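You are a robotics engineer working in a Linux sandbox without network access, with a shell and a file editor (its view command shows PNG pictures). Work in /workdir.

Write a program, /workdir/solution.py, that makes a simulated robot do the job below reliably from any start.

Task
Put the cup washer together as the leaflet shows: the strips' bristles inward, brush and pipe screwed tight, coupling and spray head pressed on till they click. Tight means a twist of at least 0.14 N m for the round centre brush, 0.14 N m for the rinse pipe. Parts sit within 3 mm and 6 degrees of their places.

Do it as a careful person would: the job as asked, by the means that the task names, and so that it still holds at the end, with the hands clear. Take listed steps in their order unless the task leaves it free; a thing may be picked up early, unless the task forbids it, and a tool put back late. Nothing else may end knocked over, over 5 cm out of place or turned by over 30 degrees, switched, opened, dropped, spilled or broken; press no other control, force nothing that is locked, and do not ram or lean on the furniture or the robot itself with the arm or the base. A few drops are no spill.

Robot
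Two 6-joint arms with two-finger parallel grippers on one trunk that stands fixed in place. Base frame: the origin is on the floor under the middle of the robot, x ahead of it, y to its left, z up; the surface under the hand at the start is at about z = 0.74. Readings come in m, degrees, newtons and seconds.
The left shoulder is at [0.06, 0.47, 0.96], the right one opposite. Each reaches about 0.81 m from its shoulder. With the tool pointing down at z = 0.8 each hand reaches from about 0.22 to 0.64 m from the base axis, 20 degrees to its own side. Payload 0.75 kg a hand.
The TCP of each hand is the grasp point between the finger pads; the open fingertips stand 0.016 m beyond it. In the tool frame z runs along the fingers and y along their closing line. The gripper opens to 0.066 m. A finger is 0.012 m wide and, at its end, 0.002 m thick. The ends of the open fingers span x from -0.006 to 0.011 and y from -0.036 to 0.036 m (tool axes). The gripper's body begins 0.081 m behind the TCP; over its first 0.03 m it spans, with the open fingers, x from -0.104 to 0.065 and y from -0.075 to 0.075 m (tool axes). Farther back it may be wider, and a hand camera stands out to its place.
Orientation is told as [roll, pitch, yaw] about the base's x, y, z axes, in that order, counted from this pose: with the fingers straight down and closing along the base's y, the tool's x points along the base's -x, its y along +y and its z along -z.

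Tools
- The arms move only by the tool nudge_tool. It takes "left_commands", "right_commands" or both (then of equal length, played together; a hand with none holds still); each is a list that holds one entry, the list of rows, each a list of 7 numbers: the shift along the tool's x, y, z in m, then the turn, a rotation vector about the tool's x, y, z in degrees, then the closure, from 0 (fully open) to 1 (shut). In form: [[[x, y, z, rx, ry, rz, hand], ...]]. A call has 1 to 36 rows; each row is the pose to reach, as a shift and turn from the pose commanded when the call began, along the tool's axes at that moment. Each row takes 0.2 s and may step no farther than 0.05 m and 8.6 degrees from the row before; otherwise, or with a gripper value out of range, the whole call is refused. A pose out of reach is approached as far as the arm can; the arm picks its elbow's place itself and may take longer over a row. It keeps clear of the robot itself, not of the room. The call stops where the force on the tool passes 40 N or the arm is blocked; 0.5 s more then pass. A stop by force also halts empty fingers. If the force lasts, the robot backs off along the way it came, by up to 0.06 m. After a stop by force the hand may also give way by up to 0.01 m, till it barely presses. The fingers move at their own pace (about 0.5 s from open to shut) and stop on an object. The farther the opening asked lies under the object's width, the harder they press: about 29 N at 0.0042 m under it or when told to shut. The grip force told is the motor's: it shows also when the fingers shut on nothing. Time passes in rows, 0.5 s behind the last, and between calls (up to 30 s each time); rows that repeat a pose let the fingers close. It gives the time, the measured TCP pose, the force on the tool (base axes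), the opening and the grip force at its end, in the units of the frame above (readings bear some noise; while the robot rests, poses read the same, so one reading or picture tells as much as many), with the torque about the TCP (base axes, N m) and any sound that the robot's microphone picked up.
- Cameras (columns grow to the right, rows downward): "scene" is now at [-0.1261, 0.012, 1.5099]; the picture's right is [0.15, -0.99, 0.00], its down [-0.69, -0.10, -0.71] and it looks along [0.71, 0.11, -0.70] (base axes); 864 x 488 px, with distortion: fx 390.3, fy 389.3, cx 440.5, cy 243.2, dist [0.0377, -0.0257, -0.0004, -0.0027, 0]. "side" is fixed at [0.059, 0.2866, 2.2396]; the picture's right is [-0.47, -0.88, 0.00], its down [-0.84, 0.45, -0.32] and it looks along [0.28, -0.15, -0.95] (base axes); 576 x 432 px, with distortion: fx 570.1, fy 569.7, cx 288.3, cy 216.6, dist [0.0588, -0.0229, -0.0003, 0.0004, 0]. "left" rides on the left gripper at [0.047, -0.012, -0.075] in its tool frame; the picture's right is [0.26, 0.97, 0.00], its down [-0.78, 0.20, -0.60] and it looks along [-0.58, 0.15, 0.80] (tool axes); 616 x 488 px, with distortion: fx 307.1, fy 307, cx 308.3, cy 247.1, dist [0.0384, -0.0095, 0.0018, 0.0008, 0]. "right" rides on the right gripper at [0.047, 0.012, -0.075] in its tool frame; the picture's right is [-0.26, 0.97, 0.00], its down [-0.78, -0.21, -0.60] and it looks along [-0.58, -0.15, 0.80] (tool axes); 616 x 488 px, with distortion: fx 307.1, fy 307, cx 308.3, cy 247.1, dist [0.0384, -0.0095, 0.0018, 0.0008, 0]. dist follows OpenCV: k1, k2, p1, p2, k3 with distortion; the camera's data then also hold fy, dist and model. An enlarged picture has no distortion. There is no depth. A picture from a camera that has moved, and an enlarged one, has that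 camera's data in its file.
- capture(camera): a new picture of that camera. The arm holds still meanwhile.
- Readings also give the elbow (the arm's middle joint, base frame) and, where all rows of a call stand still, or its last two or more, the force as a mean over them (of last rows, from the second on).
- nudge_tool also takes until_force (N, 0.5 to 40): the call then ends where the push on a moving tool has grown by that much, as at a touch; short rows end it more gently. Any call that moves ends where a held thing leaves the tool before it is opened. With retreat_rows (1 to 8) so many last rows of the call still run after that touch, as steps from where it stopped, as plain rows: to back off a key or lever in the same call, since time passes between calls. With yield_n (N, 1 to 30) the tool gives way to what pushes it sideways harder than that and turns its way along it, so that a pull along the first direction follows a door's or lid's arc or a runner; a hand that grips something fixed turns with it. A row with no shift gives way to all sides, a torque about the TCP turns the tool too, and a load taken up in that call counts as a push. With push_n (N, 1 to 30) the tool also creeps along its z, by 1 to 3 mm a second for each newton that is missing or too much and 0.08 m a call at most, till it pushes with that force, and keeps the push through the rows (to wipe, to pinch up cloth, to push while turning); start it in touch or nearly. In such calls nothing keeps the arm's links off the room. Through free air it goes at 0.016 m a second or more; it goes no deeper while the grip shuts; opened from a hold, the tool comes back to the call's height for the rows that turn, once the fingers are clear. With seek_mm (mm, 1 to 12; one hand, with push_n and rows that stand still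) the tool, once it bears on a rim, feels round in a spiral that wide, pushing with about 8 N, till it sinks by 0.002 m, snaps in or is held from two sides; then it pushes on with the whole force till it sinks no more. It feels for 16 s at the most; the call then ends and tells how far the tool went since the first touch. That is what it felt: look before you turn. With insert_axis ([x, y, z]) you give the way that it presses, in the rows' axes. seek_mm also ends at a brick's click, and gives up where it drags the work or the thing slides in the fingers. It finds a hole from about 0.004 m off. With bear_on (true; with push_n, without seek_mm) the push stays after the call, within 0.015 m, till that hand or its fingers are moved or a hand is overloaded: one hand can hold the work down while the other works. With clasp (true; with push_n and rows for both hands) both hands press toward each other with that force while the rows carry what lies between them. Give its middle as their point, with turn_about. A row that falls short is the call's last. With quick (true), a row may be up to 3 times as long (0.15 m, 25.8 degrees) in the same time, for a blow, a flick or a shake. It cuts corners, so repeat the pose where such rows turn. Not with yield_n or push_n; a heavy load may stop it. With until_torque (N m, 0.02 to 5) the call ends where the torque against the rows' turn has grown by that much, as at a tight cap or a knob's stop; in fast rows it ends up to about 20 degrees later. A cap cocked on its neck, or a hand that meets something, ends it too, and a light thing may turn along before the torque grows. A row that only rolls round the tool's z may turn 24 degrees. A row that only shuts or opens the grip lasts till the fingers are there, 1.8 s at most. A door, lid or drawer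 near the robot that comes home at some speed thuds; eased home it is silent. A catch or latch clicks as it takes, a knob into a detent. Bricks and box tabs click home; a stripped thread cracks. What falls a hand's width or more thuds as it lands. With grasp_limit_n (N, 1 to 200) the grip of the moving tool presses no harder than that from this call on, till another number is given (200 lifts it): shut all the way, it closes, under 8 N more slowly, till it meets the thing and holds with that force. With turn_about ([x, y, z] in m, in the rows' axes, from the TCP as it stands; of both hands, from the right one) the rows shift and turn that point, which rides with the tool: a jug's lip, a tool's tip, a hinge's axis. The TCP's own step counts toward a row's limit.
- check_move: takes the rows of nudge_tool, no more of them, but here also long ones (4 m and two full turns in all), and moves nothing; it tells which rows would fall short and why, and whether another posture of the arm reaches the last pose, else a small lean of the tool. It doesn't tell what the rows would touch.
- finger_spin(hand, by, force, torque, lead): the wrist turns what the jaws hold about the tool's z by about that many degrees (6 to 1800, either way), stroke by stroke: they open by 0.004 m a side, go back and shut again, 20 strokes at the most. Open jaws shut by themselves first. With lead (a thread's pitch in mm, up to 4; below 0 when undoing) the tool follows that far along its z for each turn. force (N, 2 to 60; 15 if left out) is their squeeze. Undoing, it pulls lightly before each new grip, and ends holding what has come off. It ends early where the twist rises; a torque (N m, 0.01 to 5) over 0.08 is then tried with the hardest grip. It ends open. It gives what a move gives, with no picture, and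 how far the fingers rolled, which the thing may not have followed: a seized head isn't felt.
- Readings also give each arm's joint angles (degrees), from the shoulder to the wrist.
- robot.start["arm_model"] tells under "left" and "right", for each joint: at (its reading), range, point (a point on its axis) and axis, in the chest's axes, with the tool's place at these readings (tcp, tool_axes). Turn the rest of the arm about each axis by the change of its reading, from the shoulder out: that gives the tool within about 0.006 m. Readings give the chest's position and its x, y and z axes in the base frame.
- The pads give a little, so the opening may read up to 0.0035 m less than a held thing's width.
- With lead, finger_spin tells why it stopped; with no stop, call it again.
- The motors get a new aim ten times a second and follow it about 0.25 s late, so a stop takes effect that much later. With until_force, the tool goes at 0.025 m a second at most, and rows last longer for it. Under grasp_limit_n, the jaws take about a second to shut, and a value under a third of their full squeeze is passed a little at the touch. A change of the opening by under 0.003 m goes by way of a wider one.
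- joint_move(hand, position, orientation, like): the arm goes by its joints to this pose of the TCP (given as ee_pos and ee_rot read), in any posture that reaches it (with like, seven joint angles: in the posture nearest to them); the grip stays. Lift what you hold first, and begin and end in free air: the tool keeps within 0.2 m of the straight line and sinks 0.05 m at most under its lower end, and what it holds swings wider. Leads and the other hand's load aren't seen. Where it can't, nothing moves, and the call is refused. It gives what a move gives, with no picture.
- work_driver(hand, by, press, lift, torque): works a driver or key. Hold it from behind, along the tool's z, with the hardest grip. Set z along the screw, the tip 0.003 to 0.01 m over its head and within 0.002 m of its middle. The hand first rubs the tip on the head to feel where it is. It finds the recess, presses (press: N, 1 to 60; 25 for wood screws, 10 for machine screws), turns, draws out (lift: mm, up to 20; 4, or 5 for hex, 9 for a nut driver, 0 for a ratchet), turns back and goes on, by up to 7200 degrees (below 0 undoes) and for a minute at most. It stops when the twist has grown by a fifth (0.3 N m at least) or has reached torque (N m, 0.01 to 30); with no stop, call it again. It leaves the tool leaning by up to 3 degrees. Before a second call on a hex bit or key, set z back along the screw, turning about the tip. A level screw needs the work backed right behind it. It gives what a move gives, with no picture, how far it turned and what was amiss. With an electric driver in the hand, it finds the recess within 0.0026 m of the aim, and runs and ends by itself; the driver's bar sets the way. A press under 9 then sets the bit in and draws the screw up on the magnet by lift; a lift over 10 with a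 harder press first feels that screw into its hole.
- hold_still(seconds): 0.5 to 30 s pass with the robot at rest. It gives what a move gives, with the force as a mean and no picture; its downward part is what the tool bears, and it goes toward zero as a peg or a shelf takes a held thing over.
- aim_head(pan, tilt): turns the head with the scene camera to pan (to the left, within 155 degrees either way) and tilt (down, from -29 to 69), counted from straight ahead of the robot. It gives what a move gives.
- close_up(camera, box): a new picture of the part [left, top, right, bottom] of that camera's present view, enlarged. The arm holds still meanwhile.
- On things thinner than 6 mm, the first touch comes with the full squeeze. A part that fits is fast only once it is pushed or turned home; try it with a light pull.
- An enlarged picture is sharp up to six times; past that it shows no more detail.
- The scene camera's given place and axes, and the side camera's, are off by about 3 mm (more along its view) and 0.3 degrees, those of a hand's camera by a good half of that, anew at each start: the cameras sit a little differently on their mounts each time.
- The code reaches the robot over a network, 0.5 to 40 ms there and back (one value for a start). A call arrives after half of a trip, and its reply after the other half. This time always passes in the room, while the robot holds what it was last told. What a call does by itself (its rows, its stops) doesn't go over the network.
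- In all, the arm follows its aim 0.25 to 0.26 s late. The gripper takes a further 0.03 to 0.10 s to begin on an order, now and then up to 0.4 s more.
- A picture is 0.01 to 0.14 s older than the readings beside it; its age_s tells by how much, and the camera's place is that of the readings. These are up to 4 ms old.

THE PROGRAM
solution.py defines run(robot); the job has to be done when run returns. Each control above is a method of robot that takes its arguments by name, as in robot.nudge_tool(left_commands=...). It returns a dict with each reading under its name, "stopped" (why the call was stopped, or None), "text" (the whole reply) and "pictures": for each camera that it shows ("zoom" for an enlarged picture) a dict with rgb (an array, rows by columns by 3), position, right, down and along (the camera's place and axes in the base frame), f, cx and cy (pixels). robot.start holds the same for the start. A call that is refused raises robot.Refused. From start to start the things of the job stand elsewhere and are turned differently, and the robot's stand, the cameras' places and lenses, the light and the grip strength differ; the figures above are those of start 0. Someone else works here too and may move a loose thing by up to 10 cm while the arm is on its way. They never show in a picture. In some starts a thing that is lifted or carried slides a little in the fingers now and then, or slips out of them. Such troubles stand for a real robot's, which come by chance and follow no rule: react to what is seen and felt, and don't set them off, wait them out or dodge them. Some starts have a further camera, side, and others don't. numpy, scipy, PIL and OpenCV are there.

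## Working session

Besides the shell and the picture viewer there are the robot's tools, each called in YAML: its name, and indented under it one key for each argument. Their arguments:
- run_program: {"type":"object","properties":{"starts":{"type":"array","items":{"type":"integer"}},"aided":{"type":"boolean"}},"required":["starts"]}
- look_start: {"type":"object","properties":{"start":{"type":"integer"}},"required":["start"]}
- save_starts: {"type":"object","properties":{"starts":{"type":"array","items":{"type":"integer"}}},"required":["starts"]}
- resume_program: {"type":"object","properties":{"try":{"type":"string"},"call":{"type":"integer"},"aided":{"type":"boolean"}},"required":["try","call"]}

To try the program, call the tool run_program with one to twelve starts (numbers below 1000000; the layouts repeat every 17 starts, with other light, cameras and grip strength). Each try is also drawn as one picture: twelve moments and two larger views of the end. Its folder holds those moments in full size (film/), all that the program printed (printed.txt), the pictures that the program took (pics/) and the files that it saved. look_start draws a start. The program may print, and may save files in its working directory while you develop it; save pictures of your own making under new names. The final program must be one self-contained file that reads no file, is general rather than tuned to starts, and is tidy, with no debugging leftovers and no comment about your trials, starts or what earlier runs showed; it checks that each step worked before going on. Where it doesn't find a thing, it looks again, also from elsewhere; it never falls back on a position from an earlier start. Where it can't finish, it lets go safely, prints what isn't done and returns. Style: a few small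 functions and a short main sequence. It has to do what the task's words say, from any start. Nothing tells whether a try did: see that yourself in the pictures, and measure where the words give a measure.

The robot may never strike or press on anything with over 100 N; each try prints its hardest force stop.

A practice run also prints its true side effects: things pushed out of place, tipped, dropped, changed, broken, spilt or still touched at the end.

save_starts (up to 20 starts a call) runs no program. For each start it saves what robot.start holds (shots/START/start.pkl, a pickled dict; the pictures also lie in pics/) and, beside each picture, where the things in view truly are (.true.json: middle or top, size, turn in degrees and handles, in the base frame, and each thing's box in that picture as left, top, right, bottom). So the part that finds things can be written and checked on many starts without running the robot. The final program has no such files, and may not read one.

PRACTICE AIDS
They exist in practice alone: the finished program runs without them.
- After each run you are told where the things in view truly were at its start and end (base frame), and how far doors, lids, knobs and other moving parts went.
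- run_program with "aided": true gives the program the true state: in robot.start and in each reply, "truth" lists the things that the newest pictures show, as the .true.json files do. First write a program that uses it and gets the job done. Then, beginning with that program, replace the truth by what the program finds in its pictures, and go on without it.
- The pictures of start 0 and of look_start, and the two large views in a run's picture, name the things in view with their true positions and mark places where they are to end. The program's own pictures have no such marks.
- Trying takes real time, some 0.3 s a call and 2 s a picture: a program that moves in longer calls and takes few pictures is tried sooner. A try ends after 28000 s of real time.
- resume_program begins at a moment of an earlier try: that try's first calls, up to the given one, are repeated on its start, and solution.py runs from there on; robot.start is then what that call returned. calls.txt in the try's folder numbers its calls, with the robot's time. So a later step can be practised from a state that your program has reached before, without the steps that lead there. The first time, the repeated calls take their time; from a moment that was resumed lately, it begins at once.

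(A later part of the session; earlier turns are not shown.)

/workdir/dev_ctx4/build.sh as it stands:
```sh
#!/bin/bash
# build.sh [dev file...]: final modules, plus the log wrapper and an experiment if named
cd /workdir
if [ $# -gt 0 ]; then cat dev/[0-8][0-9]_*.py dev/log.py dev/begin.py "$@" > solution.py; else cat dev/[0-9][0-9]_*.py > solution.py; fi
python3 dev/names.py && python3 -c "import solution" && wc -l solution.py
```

```bash
cd /workdir; ls dev; wc -l dev/[0-9][0-9]_*.py; cat dev/build.sh; cat dev/60_skills.py
```

```text
10_geometry.py
20_fit.py
25_shapes.py
30_kin.py
40_arm.py
45_rig.py
50_plan.py
55_find.py
60_skills.py
70_fasten.py
75_tow.py
90_main.py
build.sh
calib.py
calls.py
colours.py
crop.py
d.sh
guesses.py
layouts.py
log.py
mock.py
mont.py
moves.py
names.py
old
plot.py
plot_layouts.py
shownotes.py
slips.py
stack.py
state.py
steps.py
stiff.py
sub.py
t_detect.py
t_facing.py
t_find.py
t_parts.py
t_redetect.py
t_room.py
t_search.py
t_survey.py
t_tones.py
tools.py
track.py
util.py
x_drop.py
x_smoke.py
x_torque.py
   72 dev/10_geometry.py
  272 dev/20_fit.py
   68 dev/25_shapes.py
   66 dev/30_kin.py
  102 dev/40_arm.py
   90 dev/45_rig.py
  292 dev/50_plan.py
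  299 dev/55_find.py
  242 dev/60_skills.py
  119 dev/70_fasten.py
  233 dev/75_tow.py
  137 dev/90_main.py
 1992 total
#!/bin/bash
# build.sh final | dev [experiment.py]
cd /workdir
if [ "$1" = final ]; then cat dev/[0-9][0-9]_*.py | grep -v '^ *note(' > solution.py; else cat dev/[0-9][0-9]_*.py dev/log.py $2 > solution.py; fi
python3 dev/names.py && python3 -c "import solution" && wc -l solution.py
# ---------------------------------------------------------------- picking up and putting down

def forget(cell, part):
    """Give up the place at which a loose part was thought to be."""
    cell.decoys.append((part.name, part.pose))
    part.pose = part.stand = None


def spot(cell, part, side, reach):
    """Find a loose part anew with a hand's camera, within about reach millimetres."""
    view = cell.rig.look(side, around(part.shape, part.pose, reach * MM + 0.01), least=0.5)
    found = search(part.shape, part.pose, view, *loose_doubt(part, part.pose, reach), cell.solids(part))
    note("spot", view, part.shape, found.pose, found.share, gap(part.pose, found.pose))
    if found.share < (SEEN if part.name == "brush" else 0.5):
        forget(cell, part)
        raise Trouble(f"the {part.name} is not where it was seen")
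    part.pose = right_way_round(part, found.pose, view)
    if part.pose is not found.pose:
        raise Trouble(f"the {part.name} faces the other way")


def spot_on_washer(cell, part, side, reach):
    """Find the washer anew with a hand's camera, and with it something that is on it."""
    rig, on_washer = cell.rig, inv(cell.rig.washer) @ part.pose
    rig.doubt(0.1 * reach * MM)
    if not rig.lock(rig.look(side), cell.bodies()):
        raise Trouble("the washer is not where it was seen")
    part.pose = rig.washer @ on_washer


def take(cell, hold, limit=200):
    """Bring the open fingers round the part, guided by the hand's camera, and shut them."""
    arm, part = hold.arm, hold.part
    arm.closure = 1 - (hold.width + GAPE) / OPENING
    top = part.shape.corners(part.pose)[:, 2].max() - apply(part.pose @ hold.grasp, (0.004, 0, 0.016))[2]
    come_over(arm, raised(arm.side, part.pose @ hold.grasp, top + 0.02))
    for reach in (10, 3, 3):
        before = part.pose
        (spot_on_washer if part.done else spot)(cell, part, arm.side, reach)
        if reach < 10 and norm(((part.pose - before) @ hold.grasp)[:2, 3]) < 0.002:
            break
        arm.settle(raised(arm.side, part.pose @ hold.grasp, min(top + 0.002, 0.05)), 0.002)
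    if arm.settle(part.pose @ hold.grasp, 0.0013, 6) > 0.003:
        raise Trouble(f"the fingers do not get round the {part.name}")
    hold.grasp, arm.clicked = inv(part.pose) @ arm.pose, False
    arm.grip(0, limit)
    note("took", arm.side, part.name, arm.width, hold.width)
    if not hold.firm:
        if not (part.seated or part.done):
            forget(cell, part)
        raise Trouble(f"the fingers missed the {part.name}")


def pick(cell, hold):
    arm, part, draw = hold.arm, hold.part, pull(cell, hold.part)
    take(cell, hold)
    arm.hold, hold.origin, part.pose = hold, part.pose, None
    arm.line(raised(arm.side, arm.pose, draw), 0.008)
    rise(arm, hold.load)


def slide(arm, goal):
    """Lower the hand to a pose, giving way sideways, or till what it holds goes no deeper. Returns the height that is left."""
    step, force = 0.008, 0
    while (height := arm.pose[2, 3] - goal[2, 3]) > 0.001 and force < 10:
        goal, step = shift(*(arm.pose - goal)[:2, 3] / 2) @ goal, min(step, height)
        arm.line(shift(z=height - step) @ goal, 0.007, push=-force * UP)
        sunk = height - (arm.pose[2, 3] - goal[2, 3])
        note("slid", round(height * 1e3, 1), round(step * 1e3, 1), force, round(sunk * 1e3, 1))
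        force, step = force + 3 * (sunk < step / 2), np.clip(2 * sunk, 0.003, 0.025)
    return height


def let_go(hold):
    """Open the fingers without a jolt and draw them off a little."""
    arm = hold.arm
    arm.relax()
    arm.grip(hold.width + GAPE / 2)
    arm.hold = None
    arm.line(raised(arm.side, arm.pose, 0.025))


def set_down(cell, hold, pose):
    """Put the held part back where it was, or at a new place unless it meets something there."""
    arm, goal = hold.arm, pose @ hold.grasp
    come_over(arm, raised(arm.side, goal, 0.03), hold.load)
    arm.settle(shift(z=0.006 + hold.part.kind.stand * MM) @ goal)
    if slide(arm, shift(z=-0.002) @ goal) > 0.01 and pose is not hold.origin:
        cell.decoys.append((hold.part.name, pose))
        raise Trouble(f"something lies where the {hold.part.name} was to go")
    let_go(hold)
    hold.part.pose = pose
    park(arm)


# ---------------------------------------------------------------- putting a part in its seat

def watch(cell, hold, rank):
    """Bring the other hand to where its camera sees the held part and its seat from the side; rank 0 is the best place."""
    arm, rig, foot, options = cell.other(hold.arm), cell.rig, hold.pose[:3, 3], []
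    lens, held, others = rig.lenses[arm.side], (hold.part.shape, hold.pose), cell.hands(arm.side) + cell.bodies()
    sightline = bearing(foot - (hold.arm.pose @ rig.mounts[hold.arm.side])[:3, 3])
    for aside, distance, tilt in itertools.product(range(-45, 46, 15), (0.28, 0.36), (10, 25, 40)):
        heading = bearing(foot - SHOULDER[arm.side]) + aside
        pose = tool_at((*foot[:2], ALOFT + 0.03), heading, 0) @ shift(x=distance) @ turn(y=-tilt)
        apart = norm(apply(hold.arm.pose, np.outer((0, -0.1, -0.2), UP))[:, None] - apply(pose, np.outer((0, -0.1), UP))).min()
        if leeway(arm.side, pose) > 3 and apart > 0.24 and pose[0, 3] > 0.16:
            lens.pose = pose @ rig.mounts[arm.side]
            part_edges = visible_edges(*held, lens, [(rig.shape, rig.washer), *others])[0]
            seat_edges = visible_edges(rig.shape, rig.washer, lens, [held, *others])[0]
            seen = np.sqrt(len(part_edges) * (norm(seat_edges - foot) < 0.07).sum())
            options.append((seen * abs(np.sin(np.radians(heading - sightline))) * (1 + tilt / 200) / distance ** 0.5, pose))
    if options:
        arm.follow(swing(arm, sorted(options, key=lambda option: -option[0])[rank % len(options)][1]))


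def is_missing(part, pose, view, others):
    """Whether the washer's blue shows where the part should."""
    marks = apply(pose, MM * np.vstack(list(MARKS[part.name].values())))
    blue = is_blue(sample(view.blurred(1.0), view.project(marks)[None]))[0][view.shows(marks, others)]
    return 2 * blue.sum() > len(blue)


def refine(cell, part, pose, doubt, pivot, cameras):
    """Fit a part near the washer in one camera after another. Returns its pose and whether any of them saw it."""
    rig, on_washer, seen = cell.rig, inv(cell.rig.washer) @ pose, False
    for name in cameras:
        view = rig.look(name, around(part.shape, rig.washer @ on_washer, 0.05), 0.17 if name == "scene" else 0.25)
        others = cell.hands(name) + cell.bodies(part)
        if rig.lock(view, [(part.shape, rig.washer @ on_washer), *others]):
            others.append((rig.shape, rig.washer))
            found = search(part.shape, rig.washer @ on_washer, view, doubt, pivot, others)
            note("refine", view, part.shape, found.pose, found.share, gap(rig.washer @ on_washer, found.pose), "BLUE" * int(is_missing(part, found.pose, view, others)))
            if found.share > SEEN and not is_missing(part, found.pose, view, others):
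                on_washer, doubt, seen = inv(rig.washer) @ found.pose, found.doubt + doubt_of([0.3] * 3 + [0.1] * 3), True
    return rig.washer @ on_washer, seen


def in_fingers(hold, view, hand):
    """Fit the held part in its own hand's view, allowing for more of a slide if it does not fit at once."""
    skew, fits = 3 if hold.part.name == "ring" else 1, []
    for scale in (1, 3):
        doubt = doubt_of([2.5 * scale, 1.5, 2.5 * scale, skew, 2 * scale, 1.5], hand[:3, :3])
        fits.append(search(hold.part.shape, hand @ inv(hold.grasp), view, doubt, hand[:3, 3]))
        if fits[0].share > 0.5:
            break
    found = max(fits, key=lambda result: result.share)
    note("held", view, hold.part.shape, found.pose, found.share, gap(hand @ inv(hold.grasp), found.pose))
    if found.share < SEEN or not hold.firm:
        raise Trouble(f"the {hold.part.name} is not seen in the fingers")
    return found


def sight(cell, hold):
    """Measure the held part against the washer, with the cameras of both hands and of the head. Returns its pose."""
    arm, part, rig = hold.arm, hold.part, cell.rig
    near = rig.look(arm.side, np.vstack([around(part.shape, shift(z=z) @ hold.pose, 0.04) for z in (0, -0.03)]), least=0.6)
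    hand = near.pose @ inv(rig.camera_in_hand(arm.side))
    found = in_fingers(hold, near, hand)
    in_camera, pivot = inv(near.pose) @ found.pose, hand[:3, 3]
    rig.doubt(0.001)
    locked = rig.lock(near, [(part.shape, found.pose), *cell.bodies()])
    camera = inv(rig.washer) @ near.pose
    doubt = 4 * (found.doubt + repivot(near.doubt, pivot - near.pose[:3, 3])) + doubt_of([0.4] * 3 + [0.2] * 3)
    pose, seen = refine(cell, part, near.pose @ in_camera, doubt, pivot, (cell.other(arm).side, "scene"))
    if not (locked or seen):
        raise Trouble("the washer is not where it was seen")
    hold.grasp = inv(pose) @ rig.washer @ camera @ inv(rig.camera_in_hand(arm.side))
    note("=", inv(cell.seat(part)) @ pose)
    return pose


def line_up(cell, hold, height):
    """Hover with the part so high over its seat. Returns the hand's pose that would seat it."""
    for leniency in (1, 1, 1.3, 1.7, 2):
        pose = sight(cell, hold)
        seat = cell.seat(hold.part) @ hold.spin
        seated, error = seat @ inv(pose) @ hold.arm.pose, gap(pose, shift(z=height) @ seat)
        if norm(error[:3] * (1, 1, 0.7)) < 0.004 * leniency and norm(error[3:]) < 1.5 * leniency:
            return seated
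        if leeway(hold.arm.side, shift(z=height) @ seated) < -3:
            break
        hold.arm.settle(shift(z=height) @ seated)
    raise Trouble(f"the {hold.part.name} can't be lined up with its seat")


def enter(hold, seated):
    """Lower the part gently into the mouth of its seat. Tells whether it went in."""
    arm, mouth = hold.arm, shift(z=hold.part.kind.mouth * MM) @ seated
    arm.settle(shift(z=0.003) @ mouth, 0.0008, 6)
    arm.line(shift(z=-0.002) @ mouth, 0.002, NO_PUSH)
    for force in (2, 4, 6):
        if arm.pose[2, 3] > mouth[2, 3] - 0.004:
            arm.press(force, 0.002)
    note("entered", gap(mouth, arm.pose))
    return arm.pose[2, 3] < mouth[2, 3] - 0.003


def in_channel(cell, hold):
    """Whether a strip that has gone down a little is in its channel, and not beside it."""
    error = inv(cell.seat(hold.part)) @ sight(cell, hold)
    return norm(error[:2, 3]) < 0.004


def insert(cell, hold):
    """Bring the held part over its seat, line it up and slide it in, feeling round the measured place if need be."""
    arm, part = hold.arm, hold.part
    hover = (part.kind.mouth + part.kind.shaft + 5) * MM
    find_washer(cell)
    come_over(arm, raised(arm.side, cell.seat(part) @ hold.spin @ hold.grasp, hover + 0.02), hold.load)
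    for attempt in range(12):
        if attempt % 3 == 0:
            watch(cell, hold, attempt)
            aim = line_up(cell, hold, hover)
        seated = shift(*0.0006 * np.sqrt(max(attempt - 1, 0)) * turn(z=137.5 * attempt)[:3, 0]) @ aim
        if part.kind.shaft:
            arm.settle(shift(z=hover) @ seated)
        if enter(hold, seated) and (part.name != "strip" or in_channel(cell, hold)) and slide(arm, seated) < 0.015:
            return
        arm.line(shift(z=hover) @ seated, push=NO_PUSH)
    raise Trouble(f"the {part.name} does not go in")


def misfit(cell, part, seat):
    """How far the part is from a pose in the washer's frame, as a share of what is allowed."""
    error = inv(cell.rig.washer @ seat) @ part.pose
    turned = abs(wrap(bearing(error[:3, 0]), 360 / part.kind.folds)) * (part.kind.folds < 24)
    point = part.kind.tips * MM * UP
    return max(norm(apply(error, point) - point) / 0.003, np.degrees(np.arccos(min(error[2, 2], 1))) / 5, turned / 5)


def inspect(cell, part, seat, cameras):
    """Measure a part that was let go, and tell whether it sits at this pose in the washer's frame."""
    cell.rig.doubt(0.001)
    pose = cell.rig.washer @ seat
    doubt = doubt_of([2, 2, 4, 3, 3, 4 * (part.kind.folds < 24)])
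    pose, seen = refine(cell, part, pose, doubt, part.shape.corners(pose).mean(0), cameras)
    part.pose = pose if seen else None
    note("inspected", inv(cell.rig.washer @ seat) @ pose, seen and round(misfit(cell, part, seat), 2))
    return seen and misfit(cell, part, seat) < 1
```

```bash
cd /workdir; cat dev/70_fasten.py dev/90_main.py
```

```text
# ---------------------------------------------------------------- pressing and screwing

CLICKING, THREADED = ("coupling", "head"), ("brush", "pipe")
TIGHT, WRIST_FRICTION = 0.14, 0.04
SQUEEZE = 27  # with this the fingers slip round the brush or the pipe's nut well above TIGHT, and spare the thread
ROLL = 150


def press_home(hold):
    """Press the held part down, harder each time, till it clicks or the hand strays. Tells whether it clicked."""
    arm, start = hold.arm, hold.arm.pose
    for force in (8, 13, 18, 23):
        strayed = gap(start, arm.pose)
        if arm.clicked or norm(strayed[:2]) > 0.004 or norm(strayed[3:]) > 3:
            break
        arm.press(force)
        note("pressed", force, gap(start, arm.pose), arm.clicked)
    return arm.clicked


def holds_fast(hold):
    """Try the held part with a light pull."""
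    arm = hold.arm
    arm.relax()
    start = arm.pose
    arm.press(-5, -0.002)
    fast = arm.pose[2, 3] - start[2, 3] < 0.003 and "heard: pop" not in arm.reply["text"]
    note("pulled", gap(start, arm.pose))
    slide(arm, start)
    return fast


def click(cell, part):
    """Take a seated part afresh, as upright as may be, and press it on."""
    hold = hold_to_move(cell, part)
    if not hold:
        cell.want_nearer()
        raise Trouble(f"the {part.name} is out of reach")
    take(cell, hold)
    part.seated = press_home(hold) or holds_fast(hold)
    let_go(hold)
    if not part.seated:
        raise Trouble(f"the {part.name} does not click")


def hold_upright(cell, part):
    """A hold along a seated part's axis, with the wrist rolled back for a long stroke."""
    side, grasp = nearest_side(part.pose[:3, 3]), pinch(part.kind.tips * MM * UP, 0, 0) @ shift(x=0.003)
    start = forward(side, np.r_[inverse(side, part.pose @ grasp)[:5], -ROLL])
    if norm(gap(start, part.pose @ grasp)[:3]) > 0.001 or leeway(side, shift(z=0.01) @ start) < 0:
        cell.want_nearer()
        raise Trouble(f"the {part.name} is out of reach for screwing")
    part.pose = start @ inv(grasp)
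    return Hold(cell.arms[side], part, grasp, part.kind.width * MM, np.eye(4))


def wind(hold, squeeze):
    """Turn the held part by strokes of the wrist till two in a row meet its stop, then on till the fingers slip.

    Returns the twist that is left at the end.
    """
    arm, start, stops = hold.arm, hold.arm.pose, []
    for _ in range(8):
        arm.send([np.r_[arm.aim[:5], ROLL]], until_torque=0.1)
        note("stroke", round(arm.read[5]), gap(start, arm.pose)[:3] * 1e3, arm.width, arm.reply[arm.side + "_moment"], bool(arm.reply["stopped"]))
        stops.append(bool(arm.reply["stopped"]))
        if stops[-2:] == [True, True]:
            break
        arm.grip(hold.width + GAPE / 2)
        arm.follow([inverse(arm.side, start)])
        if norm(gap(arm.pose, start)[:3]) > 0.0015:
            arm.settle(start, 0.0015)
        arm.grip(0, squeeze)
    arm.send([arm.aim + np.r_[0, 0, 0, 0, 0, min(angle, ROLL - arm.aim[5])] for angle in (6, 12, 17, 21, 24, 24, 24)])
    note("wound", round(arm.read[5]), gap(start, arm.pose)[:3] * 1e3, arm.width, arm.reply[arm.side + "_moment"])
    return arm.reply[arm.side + "_moment"][2] - WRIST_FRICTION


def screw(cell, part):
    """Screw a seated part on, and see that it has gone down."""
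    hold, squeeze = hold_upright(cell, part), SQUEEZE if part.name == "brush" else 200
    take(cell, hold, squeeze)
    twisted = wind(hold, squeeze)
    let_go(hold)
    if not inspect(cell, part, shift(z=-part.kind.home * MM) @ part.seat, (hold.arm.side, "scene")):
        raise Trouble(f"the {part.name} is not screwed down")
    if part.name == "brush" and twisted < TIGHT:
        raise Trouble("the brush is not tight")
    park(hold.arm)
    hold.arm.reset(hold.arm.home)


def tighten_nut(cell, pipe):
    """The pipe is too thin for a firm twist: turn it by its nut till the fingers slip."""
    for angle in (30, 20, 12):
        nut = cell.fixture("nut")
        motion = twist(np.r_[0, 0, 0, 0, 0, -angle], nut.pose[:3, 3])
        if hold := hold_to_move(cell, nut, motion, cell.solids(pipe)):
            note("nut", angle)
            take(cell, hold, SQUEEZE)
            hold.arm.line(twist(np.r_[0, 0, 0, 0, 0, -angle], nut.pose[:3, 3]) @ hold.arm.pose, push=NO_PUSH)
            note("turned", hold.arm.reply[hold.arm.side + "_moment"])
            let_go(hold)
            return
    note("nut", 0)
    cell.want_nearer()
    raise Trouble("the pipe's nut is out of reach")


def fasten(cell, part):
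    part.pose = cell.seat(part)
    if part.name in THREADED:
        screw(cell, part)
    else:
        click(cell, part)
    if part.name == "pipe":
        tighten_nut(cell, part)


# ---------------------------------------------------------------- the job

ATTEMPTS = 8


def share_out_strips(cell):
    """Give each loose strip the channel that lets the arm do all of them most easily."""
    strips = [part for part in cell.loose() if part.name == "strip" and part.pose is not None]

    def ease(strip, seat):
        side, grasps = nearest_side(strip.pose[:3, 3]), np.array([grasp for grasp, *_ in strip.grasps()])
        ends = (strip.pose, shift(z=0.035) @ strip.pose, cell.rig.washer @ seat, shift(z=0.135) @ cell.rig.washer @ seat)
        return np.min([leeway(side, end @ grasps) for end in ends], 0).max()

    seats = [strip.seat for strip in strips]
    table = np.array([[ease(strip, seat) for seat in seats] for strip in strips])
    order = max(itertools.permutations(range(len(strips))), key=lambda order: sorted(table[range(len(strips)), order]))
    for strip, channel in zip(strips, order):
        strip.seat = seats[channel]


def fetch(cell, part):
    """Pick a part up so that the same hand can seat it; where none can, set it down handier or bring the washer nearer."""
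    if part.pose is None:
        raise Trouble(f"the {part.name} is not seen")
    for attempt in range(6):
        bring_near(cell, part)
        if part.name == "strip":
            share_out_strips(cell)
        if hold := hold_to_carry(cell, part, cell.seat(part), (part.kind.mouth + part.kind.shaft + 12) * MM):
            note("hold", part.name, hold.arm.side, round(np.degrees(np.arccos(-hold.grasp[2, 2]))), hold.width)
            pick(cell, hold)
            return hold
        if attempt % 2 > part.fallen or not move_aside(cell, part, [washer_place(cell)]):
            cell.want_nearer()
    if part.fallen:
        forget(cell, part)
    raise Trouble(f"no hand can bring the {part.name} to its seat")


def seat(cell, part):
    """Put a part in its seat, press it on if it is one that clicks, and see that it stays there."""
    hold, clicked = cell.held() or fetch(cell, part), False
    try:
        insert(cell, hold)
        clicked = part.name in CLICKING and press_home(hold)
    except Trouble:
        if hold.firm or norm((hold.pose - cell.seat(part))[:2, 3]) > 0.01:
            raise
    let_go(hold)
    place = part.seat @ hold.spin
    sits = clicked or inspect(cell, part, place, (hold.arm.side, cell.other(hold.arm).side, "scene"))
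    park_both(cell)
    if not (sits or inspect(cell, part, place, ("scene",))):
        raise Trouble(f"the {part.name} does not sit in its place")
    part.seated, part.done = True, clicked or not part.kind.home


def mount(cell, part):
    """One step of the leaflet."""
    note("STEP", part.name)
    if not part.seated:
        seat(cell, part)
    if not part.done:
        bring_near(cell, part)
        fasten(cell, part)
        park_both(cell)
    part.seat, part.done, cell.caution = shift(z=-part.kind.home * MM) @ part.seat, True, 0.0
    if part.name == "pipe":
        cell.rig.shape = WASHER_WITH_PIPE


def clear_hands(cell, keep=lambda part: False):
    """Take both hands home; a part that is still held goes back where it came from, unless it is to be kept."""
    for arm in cell.arms.values():
        arm.relax()
        if not arm.hold or arm.width < 0.003:
            arm.hold = None
            arm.grip(max(arm.width + GAPE / 2, 0.02) if arm.closure == 1 else arm.width)
    park_both(cell)
    hold = cell.held()
    if hold and not (hold.firm and keep(hold.part)):
        set_down(cell, hold, hold.origin)
    for arm in cell.arms.values():
        arm.reset(shift(z=0.04 * bool(arm.hold)) @ arm.home)


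def set_up(cell):
    """Find the washer, calibrate both arms on it and find the parts."""
    for arm in cell.arms.values():
        arm.reset(arm.home)
    find_washer(cell)
    for arm in cell.arms.values():
        lookout(cell, arm, cell.rig.washer[:3, 3])
    survey(cell)


def persist(cell, step, *arguments):
    """Do a step; after any trouble clear the hands, look round and try again. Tells whether it was done."""
    for attempt in range(ATTEMPTS):
        try:
            if attempt:
                clear_hands(cell, keep=lambda part: part.kind.stand and part in arguments)
                survey(cell, fallen=True)
            step(cell, *arguments)
            return True
        except (Trouble, cell.robot.Refused) as trouble:
            print("Trouble:", trouble)
    return False


def mount_all(cell):
    while part := next((part for part in cell.parts if not part.done), None):
        if not persist(cell, mount, part):
            return False
    return True


def review(cell):
    """Look again at the parts that only lie in their seats; one that later steps have disturbed is to be done again."""
    for part in cell.parts:
        if part.name in ("cage", "sieve", "ring") and not inspect(cell, part, part.seat, ("scene",)):
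            part.seated = part.done = part.pose is None or misfit(cell, part, part.seat) < 2


def run(robot):
    cell = Cell(robot)
    if persist(cell, set_up) and mount_all(cell) and persist(cell, review) and mount_all(cell):
        print("The cup washer is put together.")
        return
    try:
        clear_hands(cell)
    except (Trouble, robot.Refused) as trouble:
        print("The hands could not be cleared:", trouble)
    print("Not done:", ", ".join(part.name for part in cell.parts if not part.done))
```

```bash
cd /workdir; cat dev/50_plan.py dev/40_arm.py
```

```text
# ---------------------------------------------------------------- the parts, and how to hold them

ALOFT = TABLE + 0.22
REACH = 0.596
GAPE = 0.016
PAD = np.array([0.003, 0, 0.007])  # the middle between the pads, in the tool's frame


@dataclass
class Kind:
    """How a kind of part is held and where it goes, in millimetres."""
    width: float  # between the fingers
    tips: float  # height of the fingertips on the part
    seat: tuple  # its foot in the washer's frame, when it is set down
    mouth: float = 0  # how far above that it begins to slide in
    shaft: float = 0  # how far it must come straight down before its mouth
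    home: float = 0  # how much deeper it is pressed or screwed
    folds: int = 24  # how often it looks the same in one turn
    stand: float = 0  # how high above the table it is kept at first


KINDS = {
    "cage": Kind(24, 19, (*CAGE, DECK), 12),
    "sieve": Kind(12, 11.5, (*SIEVE, DECK), 8),
    "coupling": Kind(28, 4, (*NIPPLE, 41), 17, home=1),
    "brush": Kind(26, 128, (*POT, 46), 10.5, 100, home=6, stand=16),
    "strip": Kind(24, 123, (*POT, DECK), 118, folds=1, stand=16),
    "ring": Kind(21, 12, (*POT, 146), 8, 20),
    "pipe": Kind(14, 85, (*STUD, 52), 7, home=6, stand=16),
    "sleeve": Kind(24, 6, (*STUD, 68), 103),
    "rest": Kind(26, 3.5, (*STUD, 94), 77, folds=4),
    "head": Kind(24, 3.5, (*STUD, 160), 11, home=3),
    "nut": Kind(26, 4, (*STUD, 46)),
    "socket": Kind(31, 3.5, (*CAGE, DECK)),
    "boss": Kind(25.6, 3.5, (*STUD, DECK)),
    "nipple": Kind(14.2, 11, (*NIPPLE, DECK)),
}
LEAFLET = ["cage", "sieve", "coupling", "brush", *["strip"] * 4, "ring", "pipe", "sleeve", "rest", "head"]


class Part:
    """A part is first loose, then seated, and done once it needs no more pressing or screwing."""

    def __init__(self, name, channel=0):
        self.name, self.kind, self.shape = name, KINDS[name], SHAPES[name]
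        self.seat = shift(*MM * np.array(self.kind.seat))
        if name == "strip":
            self.seat = self.seat @ turn(z=45 + 90 * channel) @ shift(x=0.0542) @ turn(z=180)
        self.pose, self.stand, self.seated, self.done = None, None, False, False
        self.spins = np.array([turn(z=360 * k / self.kind.folds) for k in range(self.kind.folds)])
        self.radius = norm(self.shape.corners()[:, :2]).max()

    @property
    def fallen(self):
        return self.pose[2, 2] < 0.7

    def grasps(self):
        """The TCP poses on the part, each with its strain and the width that it spans."""
        headings = {"strip": (0, 90, 180, 270), "rest": (45,), "ring": (90, 270)}.get(self.name, (0,))
        at = np.array([0.058 if self.name == "ring" else 0, 0, self.kind.tips * MM])
        tilts = range(-35, 36, 5) if self.name == "strip" else [*range(-50, 61, 10), 45]
        for heading in headings:
            width = MM * (6 if self.name == "strip" and heading % 180 else self.kind.width)
            if self.fallen:
                for tilt, back in itertools.product([*range(-140, -30, 10), *range(40, 150, 10)], (0, 3, 6, 9)):
                    yield tool_at(at + 0.006 * UP, heading, tilt) @ shift(*-PAD - back * MM * UP), abs(tilt) / 2 + 5 * back, width
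            else:
                yield from ((pinch(at, heading, tilt), abs(tilt - 5), width) for tilt in tilts)


@dataclass
class Hold:
    """A part in a hand: grasp is the TCP's pose on the part, spin the part's turn where it is put."""
    arm: Arm
    part: Part
    grasp: np.ndarray
    width: float
    spin: np.ndarray
    origin: np.ndarray = None  # where it was picked up

    @property
    def pose(self):
        return self.arm.pose @ inv(self.grasp)

    @property
    def load(self):
        """How far the part may hang below the TCP."""
        return self.grasp[2, 3]

    @property
    def firm(self):
        return abs(self.arm.width + 0.0015 - self.width) < 0.004


class Cell:
    """The robot and all that is known of the things on the table."""

    def __init__(self, robot):
        self.robot = robot
        self.arms = {side: Arm(robot, side) for side in SHOULDER}
        self.rig = Rig(robot, self.arms)
        self.parts = [Part(name, k) for k, name in enumerate(LEAFLET)]
        self.room, self.table = None, np.zeros(GRID.shape[:2], bool)
        self.decoys = []  # the names and poses of parts that a closer look or a touch did not confirm
        self.barred = []  # the names of hitches that no hand could take, each with the washer's place at that time
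        self.caution = 0.0  # how much nearer than usual the washer is wanted for the present step

    def want_nearer(self):
        self.caution = min(self.caution + 0.02, 0.08)

    def other(self, arm):
        return next(other for other in self.arms.values() if other is not arm)

    def held(self):
        return next((arm.hold for arm in self.arms.values() if arm.hold), None)

    def loose(self):
        return [part for part in self.parts if not part.seated]

    def seat(self, part):
        return self.rig.washer @ part.seat

    def fixture(self, name):
        """Something that is fast on the washer, as a part to take hold of."""
        part = Part(name)
        part.pose, part.done = self.seat(part), True
        return part

    def on_table(self, but=None):
        """The loose parts and the stands as (shape, pose) pairs."""
        stands = [part.stand for part in self.parts if part.stand]
        return [(part.shape, part.pose) for part in self.loose() if part is not but and part.pose is not None] + stands

    def bodies(self, but=None):
        return [(part.shape, self.seat(part)) for part in self.parts if part.seated and part is not but] + self.on_table(but)

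    def solids(self, but=None):
        return [(WASHER, self.rig.washer), *self.bodies(but)]

    def hands(self, but=None):
        return [(hand_shape(arm.width, BODY_BOXES), arm.pose) for side, arm in self.arms.items() if side != but]


def pinch(point, heading, tilt):
    """The TCP pose whose pads lie on the vertical through a point, with their lowest corner as high as the point."""
    pose = tool_at(point, heading, tilt) @ shift(*-PAD)
    return shift(z=point[2] - apply(pose, [(0, 0, 0.016), (0.008, 0, 0.016)])[:, 2].min()) @ pose


def block_points(low, high):
    """Points about a centimetre apart on the faces of a box (millimetres)."""
    points = np.array(list(itertools.product(*(np.linspace(a, b, int(2 + (b - a) / 14)) for a, b in zip(low, high)))))
    return points[((points == low) | (points == high)).any(1)]


BODY = MM * np.vstack([block_points(*corners) for corners in BODY_BOXES])


def hand_points(opening):
    """Points on the hand in the tool's frame, and the margin that each is to keep."""
    tips = [(0, 0, 16), (8, 0, 16), (0, 2, 16), (8, 2, 16)]
    finger = np.linspace(tips, [(-28, 3, -52), (29, 3, -52), (-28, 28, -52), (29, 28, -52)], 10).reshape(-1, 3) * MM
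    points = np.vstack([finger + (0, opening / 2, 0), finger * (1, -1, 1) - (0, opening / 2, 0), BODY])
    return points, np.interp(points[:, 2], (-0.08, 0.016), (0.008, 0.0018))


def clearance(poses, points, margins, bodies):
    """By how many times their margins (up to three) the points keep off the table and the bodies, for each pose."""
    points = points @ np.swapaxes(poses[:, :3, :3], 1, 2) + poses[:, None, :3, 3]
    nearest, lowest, highest = points[..., 2] - TABLE, points.min((0, 1)), points.max((0, 1))
    for shape, pose in (PLATFORM, *bodies):
        corners = shape.corners(pose)
        low, high = corners.min(0) - 0.025, corners.max(0) + 0.025
        if (low < highest).all() and (high > lowest).all():
            close = ((points > low) & (points < high)).all(-1)
            nearest[close] = np.minimum(nearest[close], shape.distance(apply(inv(pose), points[close])))
    return np.minimum(nearest / margins, 3).min(1)


def raised(side, poses, height):
    """The poses so much higher, and drawn toward the shoulder as far as the arm's length and the wrist's bend demand."""
    poses = shift(z=height) @ poses
    wrist = poses[..., :3, 3] - HAND * poses[..., :3, 2] - SHOULDER[side]
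    inward, span = unit(wrist[..., :2]), norm(wrist[..., :2])[..., None]
    poses[..., :2, 3] -= inward * (span - np.sqrt(REACH ** 2 - wrist[..., 2:] ** 2)).clip(0)
    for _ in range(12):
        bent = inverse(side, poses)[..., 4:5] > HIGHEST[4] - 0.1
        if not bent.any():
            break
        poses[..., :2, 3] -= 0.008 * inward * bent
    return poses


def heights(pose, load):
    """The steps of height from a pose to where the hand, with a load that hangs so far below it, clears everything."""
    climb = max(ALOFT + load - pose[2, 3], 0.02)
    return np.linspace(0, climb, int(climb / 0.025) + 2)


def comfort(side, poses, straight, opening, bodies, load):
    """How good it is to come down to each pose, straight for the last stretch; -inf where it can't be done."""
    slack = np.minimum(leeway(side, poses), leeway(side, shift(z=straight) @ poses))
    room, able, hand = np.full(len(poses), 3.0), slack > 0, hand_points(opening)
    for height in heights(poses[0], load):
        if able.any():
            above = raised(side, poses[able], height)
            room[able] = np.minimum(room[able], clearance(above, *hand, bodies)) * (leeway(side, above) > 0)
            able &= room > 1
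    return np.where(able, np.minimum(slack, 15) / 5 + room - np.abs(inverse(side, poses)[:, 3]) / 60, -np.inf)


def pull(cell, part):
    """How far a part must be drawn straight up to come free of its stand or seat."""
    in_seat = norm((part.pose - cell.seat(part))[:2, 3]) < 0.015
    return MM * (part.kind.mouth + part.kind.shaft if in_seat else 1.3 * part.kind.stand) + 0.015


def takes(cell, part, straight):
    """The holds by which a part can be taken, each with a score for every spin of the part."""
    for arm, (grasp, strain, width) in itertools.product(cell.arms.values(), part.grasps()):
        poses = part.pose @ part.spins @ grasp
        scores = comfort(arm.side, poses, straight, width + GAPE, cell.solids(part), grasp[2, 3]) - strain / 12
        if scores.max() > -np.inf:
            yield Hold(arm, part, grasp, width, np.eye(4)), scores


def best_hold(options):
    """The hold of the best (score, hold, spin) option, with its part turned by that spin; or None."""
    score, hold, spin = max(options, key=lambda option: option[0], default=(-np.inf, None, None))
    if score > -np.inf:
        hold.part.pose = hold.part.pose @ spin
        return hold
    return None


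def hold_to_carry(cell, part, goal, straight=0.015):
    """The best way for one hand to take a part and bring it down on goal; or None."""
    options = []
    for hold, scores in takes(cell, part, pull(cell, part)):
        poses = goal @ part.spins @ hold.grasp
        ends = comfort(hold.arm.side, poses, straight, hold.width + GAPE / 2, cell.solids(part), hold.load)
        hold.spin = part.spins[ends.argmax()]
        options.append((scores.max() + ends.max(), hold, part.spins[scores.argmax()]))
    return best_hold(options)


def hold_to_move(cell, part, motion=np.eye(4), staying=()):
    """The best way for one hand to take a part and lead it through a level motion, past the staying bodies; or None."""
    options = []
    for hold, scores in takes(cell, part, 0.02):
        side, starts = hold.arm.side, part.pose @ part.spins @ hold.grasp
        ends = comfort(side, motion @ starts, 0.02, hold.width + GAPE / 2, staying, 0.0)
        roll = np.abs(inverse(side, motion @ starts) - inverse(side, starts)).max(1)
        scores = np.where((leeway(side, motion @ starts) > 1) & (roll < 120), scores + ends, -np.inf)
        options.append((scores.max(), hold, part.spins[scores.argmax()]))
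    return best_hold(options)


# ---------------------------------------------------------------- moving about

def rise(arm, load=0.0):
    arm.follow([inverse(arm.side, raised(arm.side, arm.pose, height)) for height in heights(arm.pose, load)[1:]])


def swing(arm, goal):
    """The joint angles that lead to a pose, on a way that sinks no lower than its ends."""
    floor, end = min(arm.pose[2, 3], goal[2, 3]), inverse(arm.side, goal)
    start = arm.read + arm.offset
    poses = [forward(arm.side, q) for q in np.linspace(start, end, int(np.abs(end - start).max() / 15) + 2)[1:]]
    return [inverse(arm.side, raised(arm.side, pose, max(floor - pose[2, 3], 0))) for pose in poses]


def come_over(arm, goal, load=0.0):
    """Swing over a pose and come down to it."""
    top, *descent = [raised(arm.side, goal, height) for height in heights(goal, load)[::-1]]
    arm.follow(swing(arm, top) + [inverse(arm.side, pose) for pose in descent])


def park(arm):
    """Take the hand, with whatever it holds, out of the head camera's way."""
    load = arm.hold.load if arm.hold else 0.0
    if arm.pose[2, 3] < ALOFT + load - 0.005:
        rise(arm, load)
    if norm((arm.pose - arm.home)[:2, 3]) > 0.02:
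        arm.follow(swing(arm, shift(z=max(ALOFT + load - arm.home[2, 3], 0)) @ arm.home))


def park_both(cell):
    for arm in sorted(cell.arms.values(), key=lambda arm: -arm.pose[2, 3]):
        park(arm)


# ---------------------------------------------------------------- moving an arm

OPENING = 0.066
NO_PUSH = np.zeros(3)


class Trouble(Exception):
    """A step did not work."""


class Arm:
    """One soft arm. Its poses are true ones: the readings plus the joints' estimated offsets."""

    def __init__(self, robot, side):
        self.robot, self.side = robot, side
        self.offset, self.bias, self.closure, self.clicked, self.hold = np.zeros(6), np.zeros(6), 0.0, False, None
        self.home = tool_at((0.28, np.copysign(0.55, SHOULDER[side][1]), 1.08), np.copysign(20, SHOULDER[side][1]), 0)
        self.update(robot.start)
        self.aim = self.read + give(side, self.read, NO_PUSH)

    def update(self, reply):
        self.reply, self.read = reply, inverse(self.side, pose_read(reply, self.side))
        self.width = reply[self.side + "_gripper_width"]
        self.clicked = "snap" in reply["text"] or self.clicked and "heard: pop" not in reply["text"]

    @property
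    def pose(self):
        return forward(self.side, self.read + self.offset)

    def reset(self, pose):
        """Go to a pose by the joints, after which the commanded pose is known exactly."""
        angles = Rotation.from_matrix((pose @ DOWN)[:3, :3]).as_euler("xyz", degrees=True)
        self.update(self.robot.joint_move(hand=self.side, position=pose[:3, 3].tolist(), orientation=angles.tolist()))
        self.aim = inverse(self.side, pose)

    def send(self, aims, **options):
        """Play commanded joint angles as rows, with rows between where the steps are too long."""
        rows = []
        for before, aim in zip([self.aim, *aims], aims):
            poses = [forward(self.side, q) for q in np.linspace(before, aim, 13 if norm(aim - before) > 9 else 2)]
            steps = np.array([gap(a, b) for a, b in zip(poses, poses[1:])])
            count = max(norm(steps[:, :3]).max() / 0.046, norm(steps[:, 3:]).max() / 8.2) * len(steps)
            rows += list(np.linspace(before, aim, int(count) + 2)[1:])
        for first in range(0, len(rows), 36):
            steps = [inv(forward(self.side, self.aim)) @ forward(self.side, q) for q in rows[first:first + 36]]
            commands = [[[*step[:3, 3].tolist(), *rotvec(step).tolist(), self.closure] for step in steps]]
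            self.update(self.robot.nudge_tool(**{self.side + "_commands": commands}, **options))
            self.aim = rows[first:first + 36][-1]
            if "meet the robot" in self.reply["text"]:
                self.aim = self.read + give(self.side, self.read, NO_PUSH)
                raise Trouble("the arm would meet the robot")
            if self.reply["stopped"]:
                self.aim = self.read + give(self.side, self.read, NO_PUSH)
                if "until_torque" in options:
                    return
                raise Trouble(self.reply["stopped"])

    def follow(self, path, push=None):
        """Lead the joints along a path of true angles, aiming ahead by what weight, friction and a push take.

        Without a push the hand is in free air, and what the joints fall short teaches the bias.
        """
        path, aims = np.array(path) - self.offset, []
        for before, q in zip([self.read, *path], path):
            way = np.clip((q - before) / 0.1, -1, 1)
            rest = q + give(self.side, q, NO_PUSH if push is None else push) + self.bias
            aims.append(rest + DRAG * way)
        self.send(aims + [aims[-1]] * 2 + [rest])
        if push is None:
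            self.bias += 0.4 * np.clip(path[-1] - self.read, -1, 1) * np.abs(way)

    def track(self, goal, step=0.012):
        """The joint angles along the straight way to a pose."""
        start, way = self.pose, gap(self.pose, goal)
        count = int(max(norm(way[:3]) / step, norm(way[3:]) / 6)) + 1
        return [inverse(self.side, twist(way * (k + 1) / count, start[:3, 3]) @ start) for k in range(count)]

    def line(self, goal, step=0.012, push=None):
        self.follow(self.track(goal, step), push)

    def settle(self, goal, within=0.0012, tries=3):
        """Go to a pose, and again while the hand ends too far off and is not blocked. Returns how far; height counts half."""
        miss = np.inf
        for _ in range(tries):
            self.line(goal)
            before, miss = miss, norm(gap(self.pose, goal)[:3] * (1, 1, 0.5))
            if miss < within or miss > max(0.9 * before, 0.005):
                break
        return miss

    def press(self, force, depth=0.001):
        """Push down with this force, from where the hand stands."""
        self.line(shift(z=-depth) @ self.pose, push=-force * UP)

    def relax(self):
        self.follow([self.read + self.offset], NO_PUSH)

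    def grip(self, opening, limit=200):
        self.closure = float(np.clip(1 - opening / OPENING, 0, 1))
        self.send([self.aim] * 3, grasp_limit_n=limit)
```

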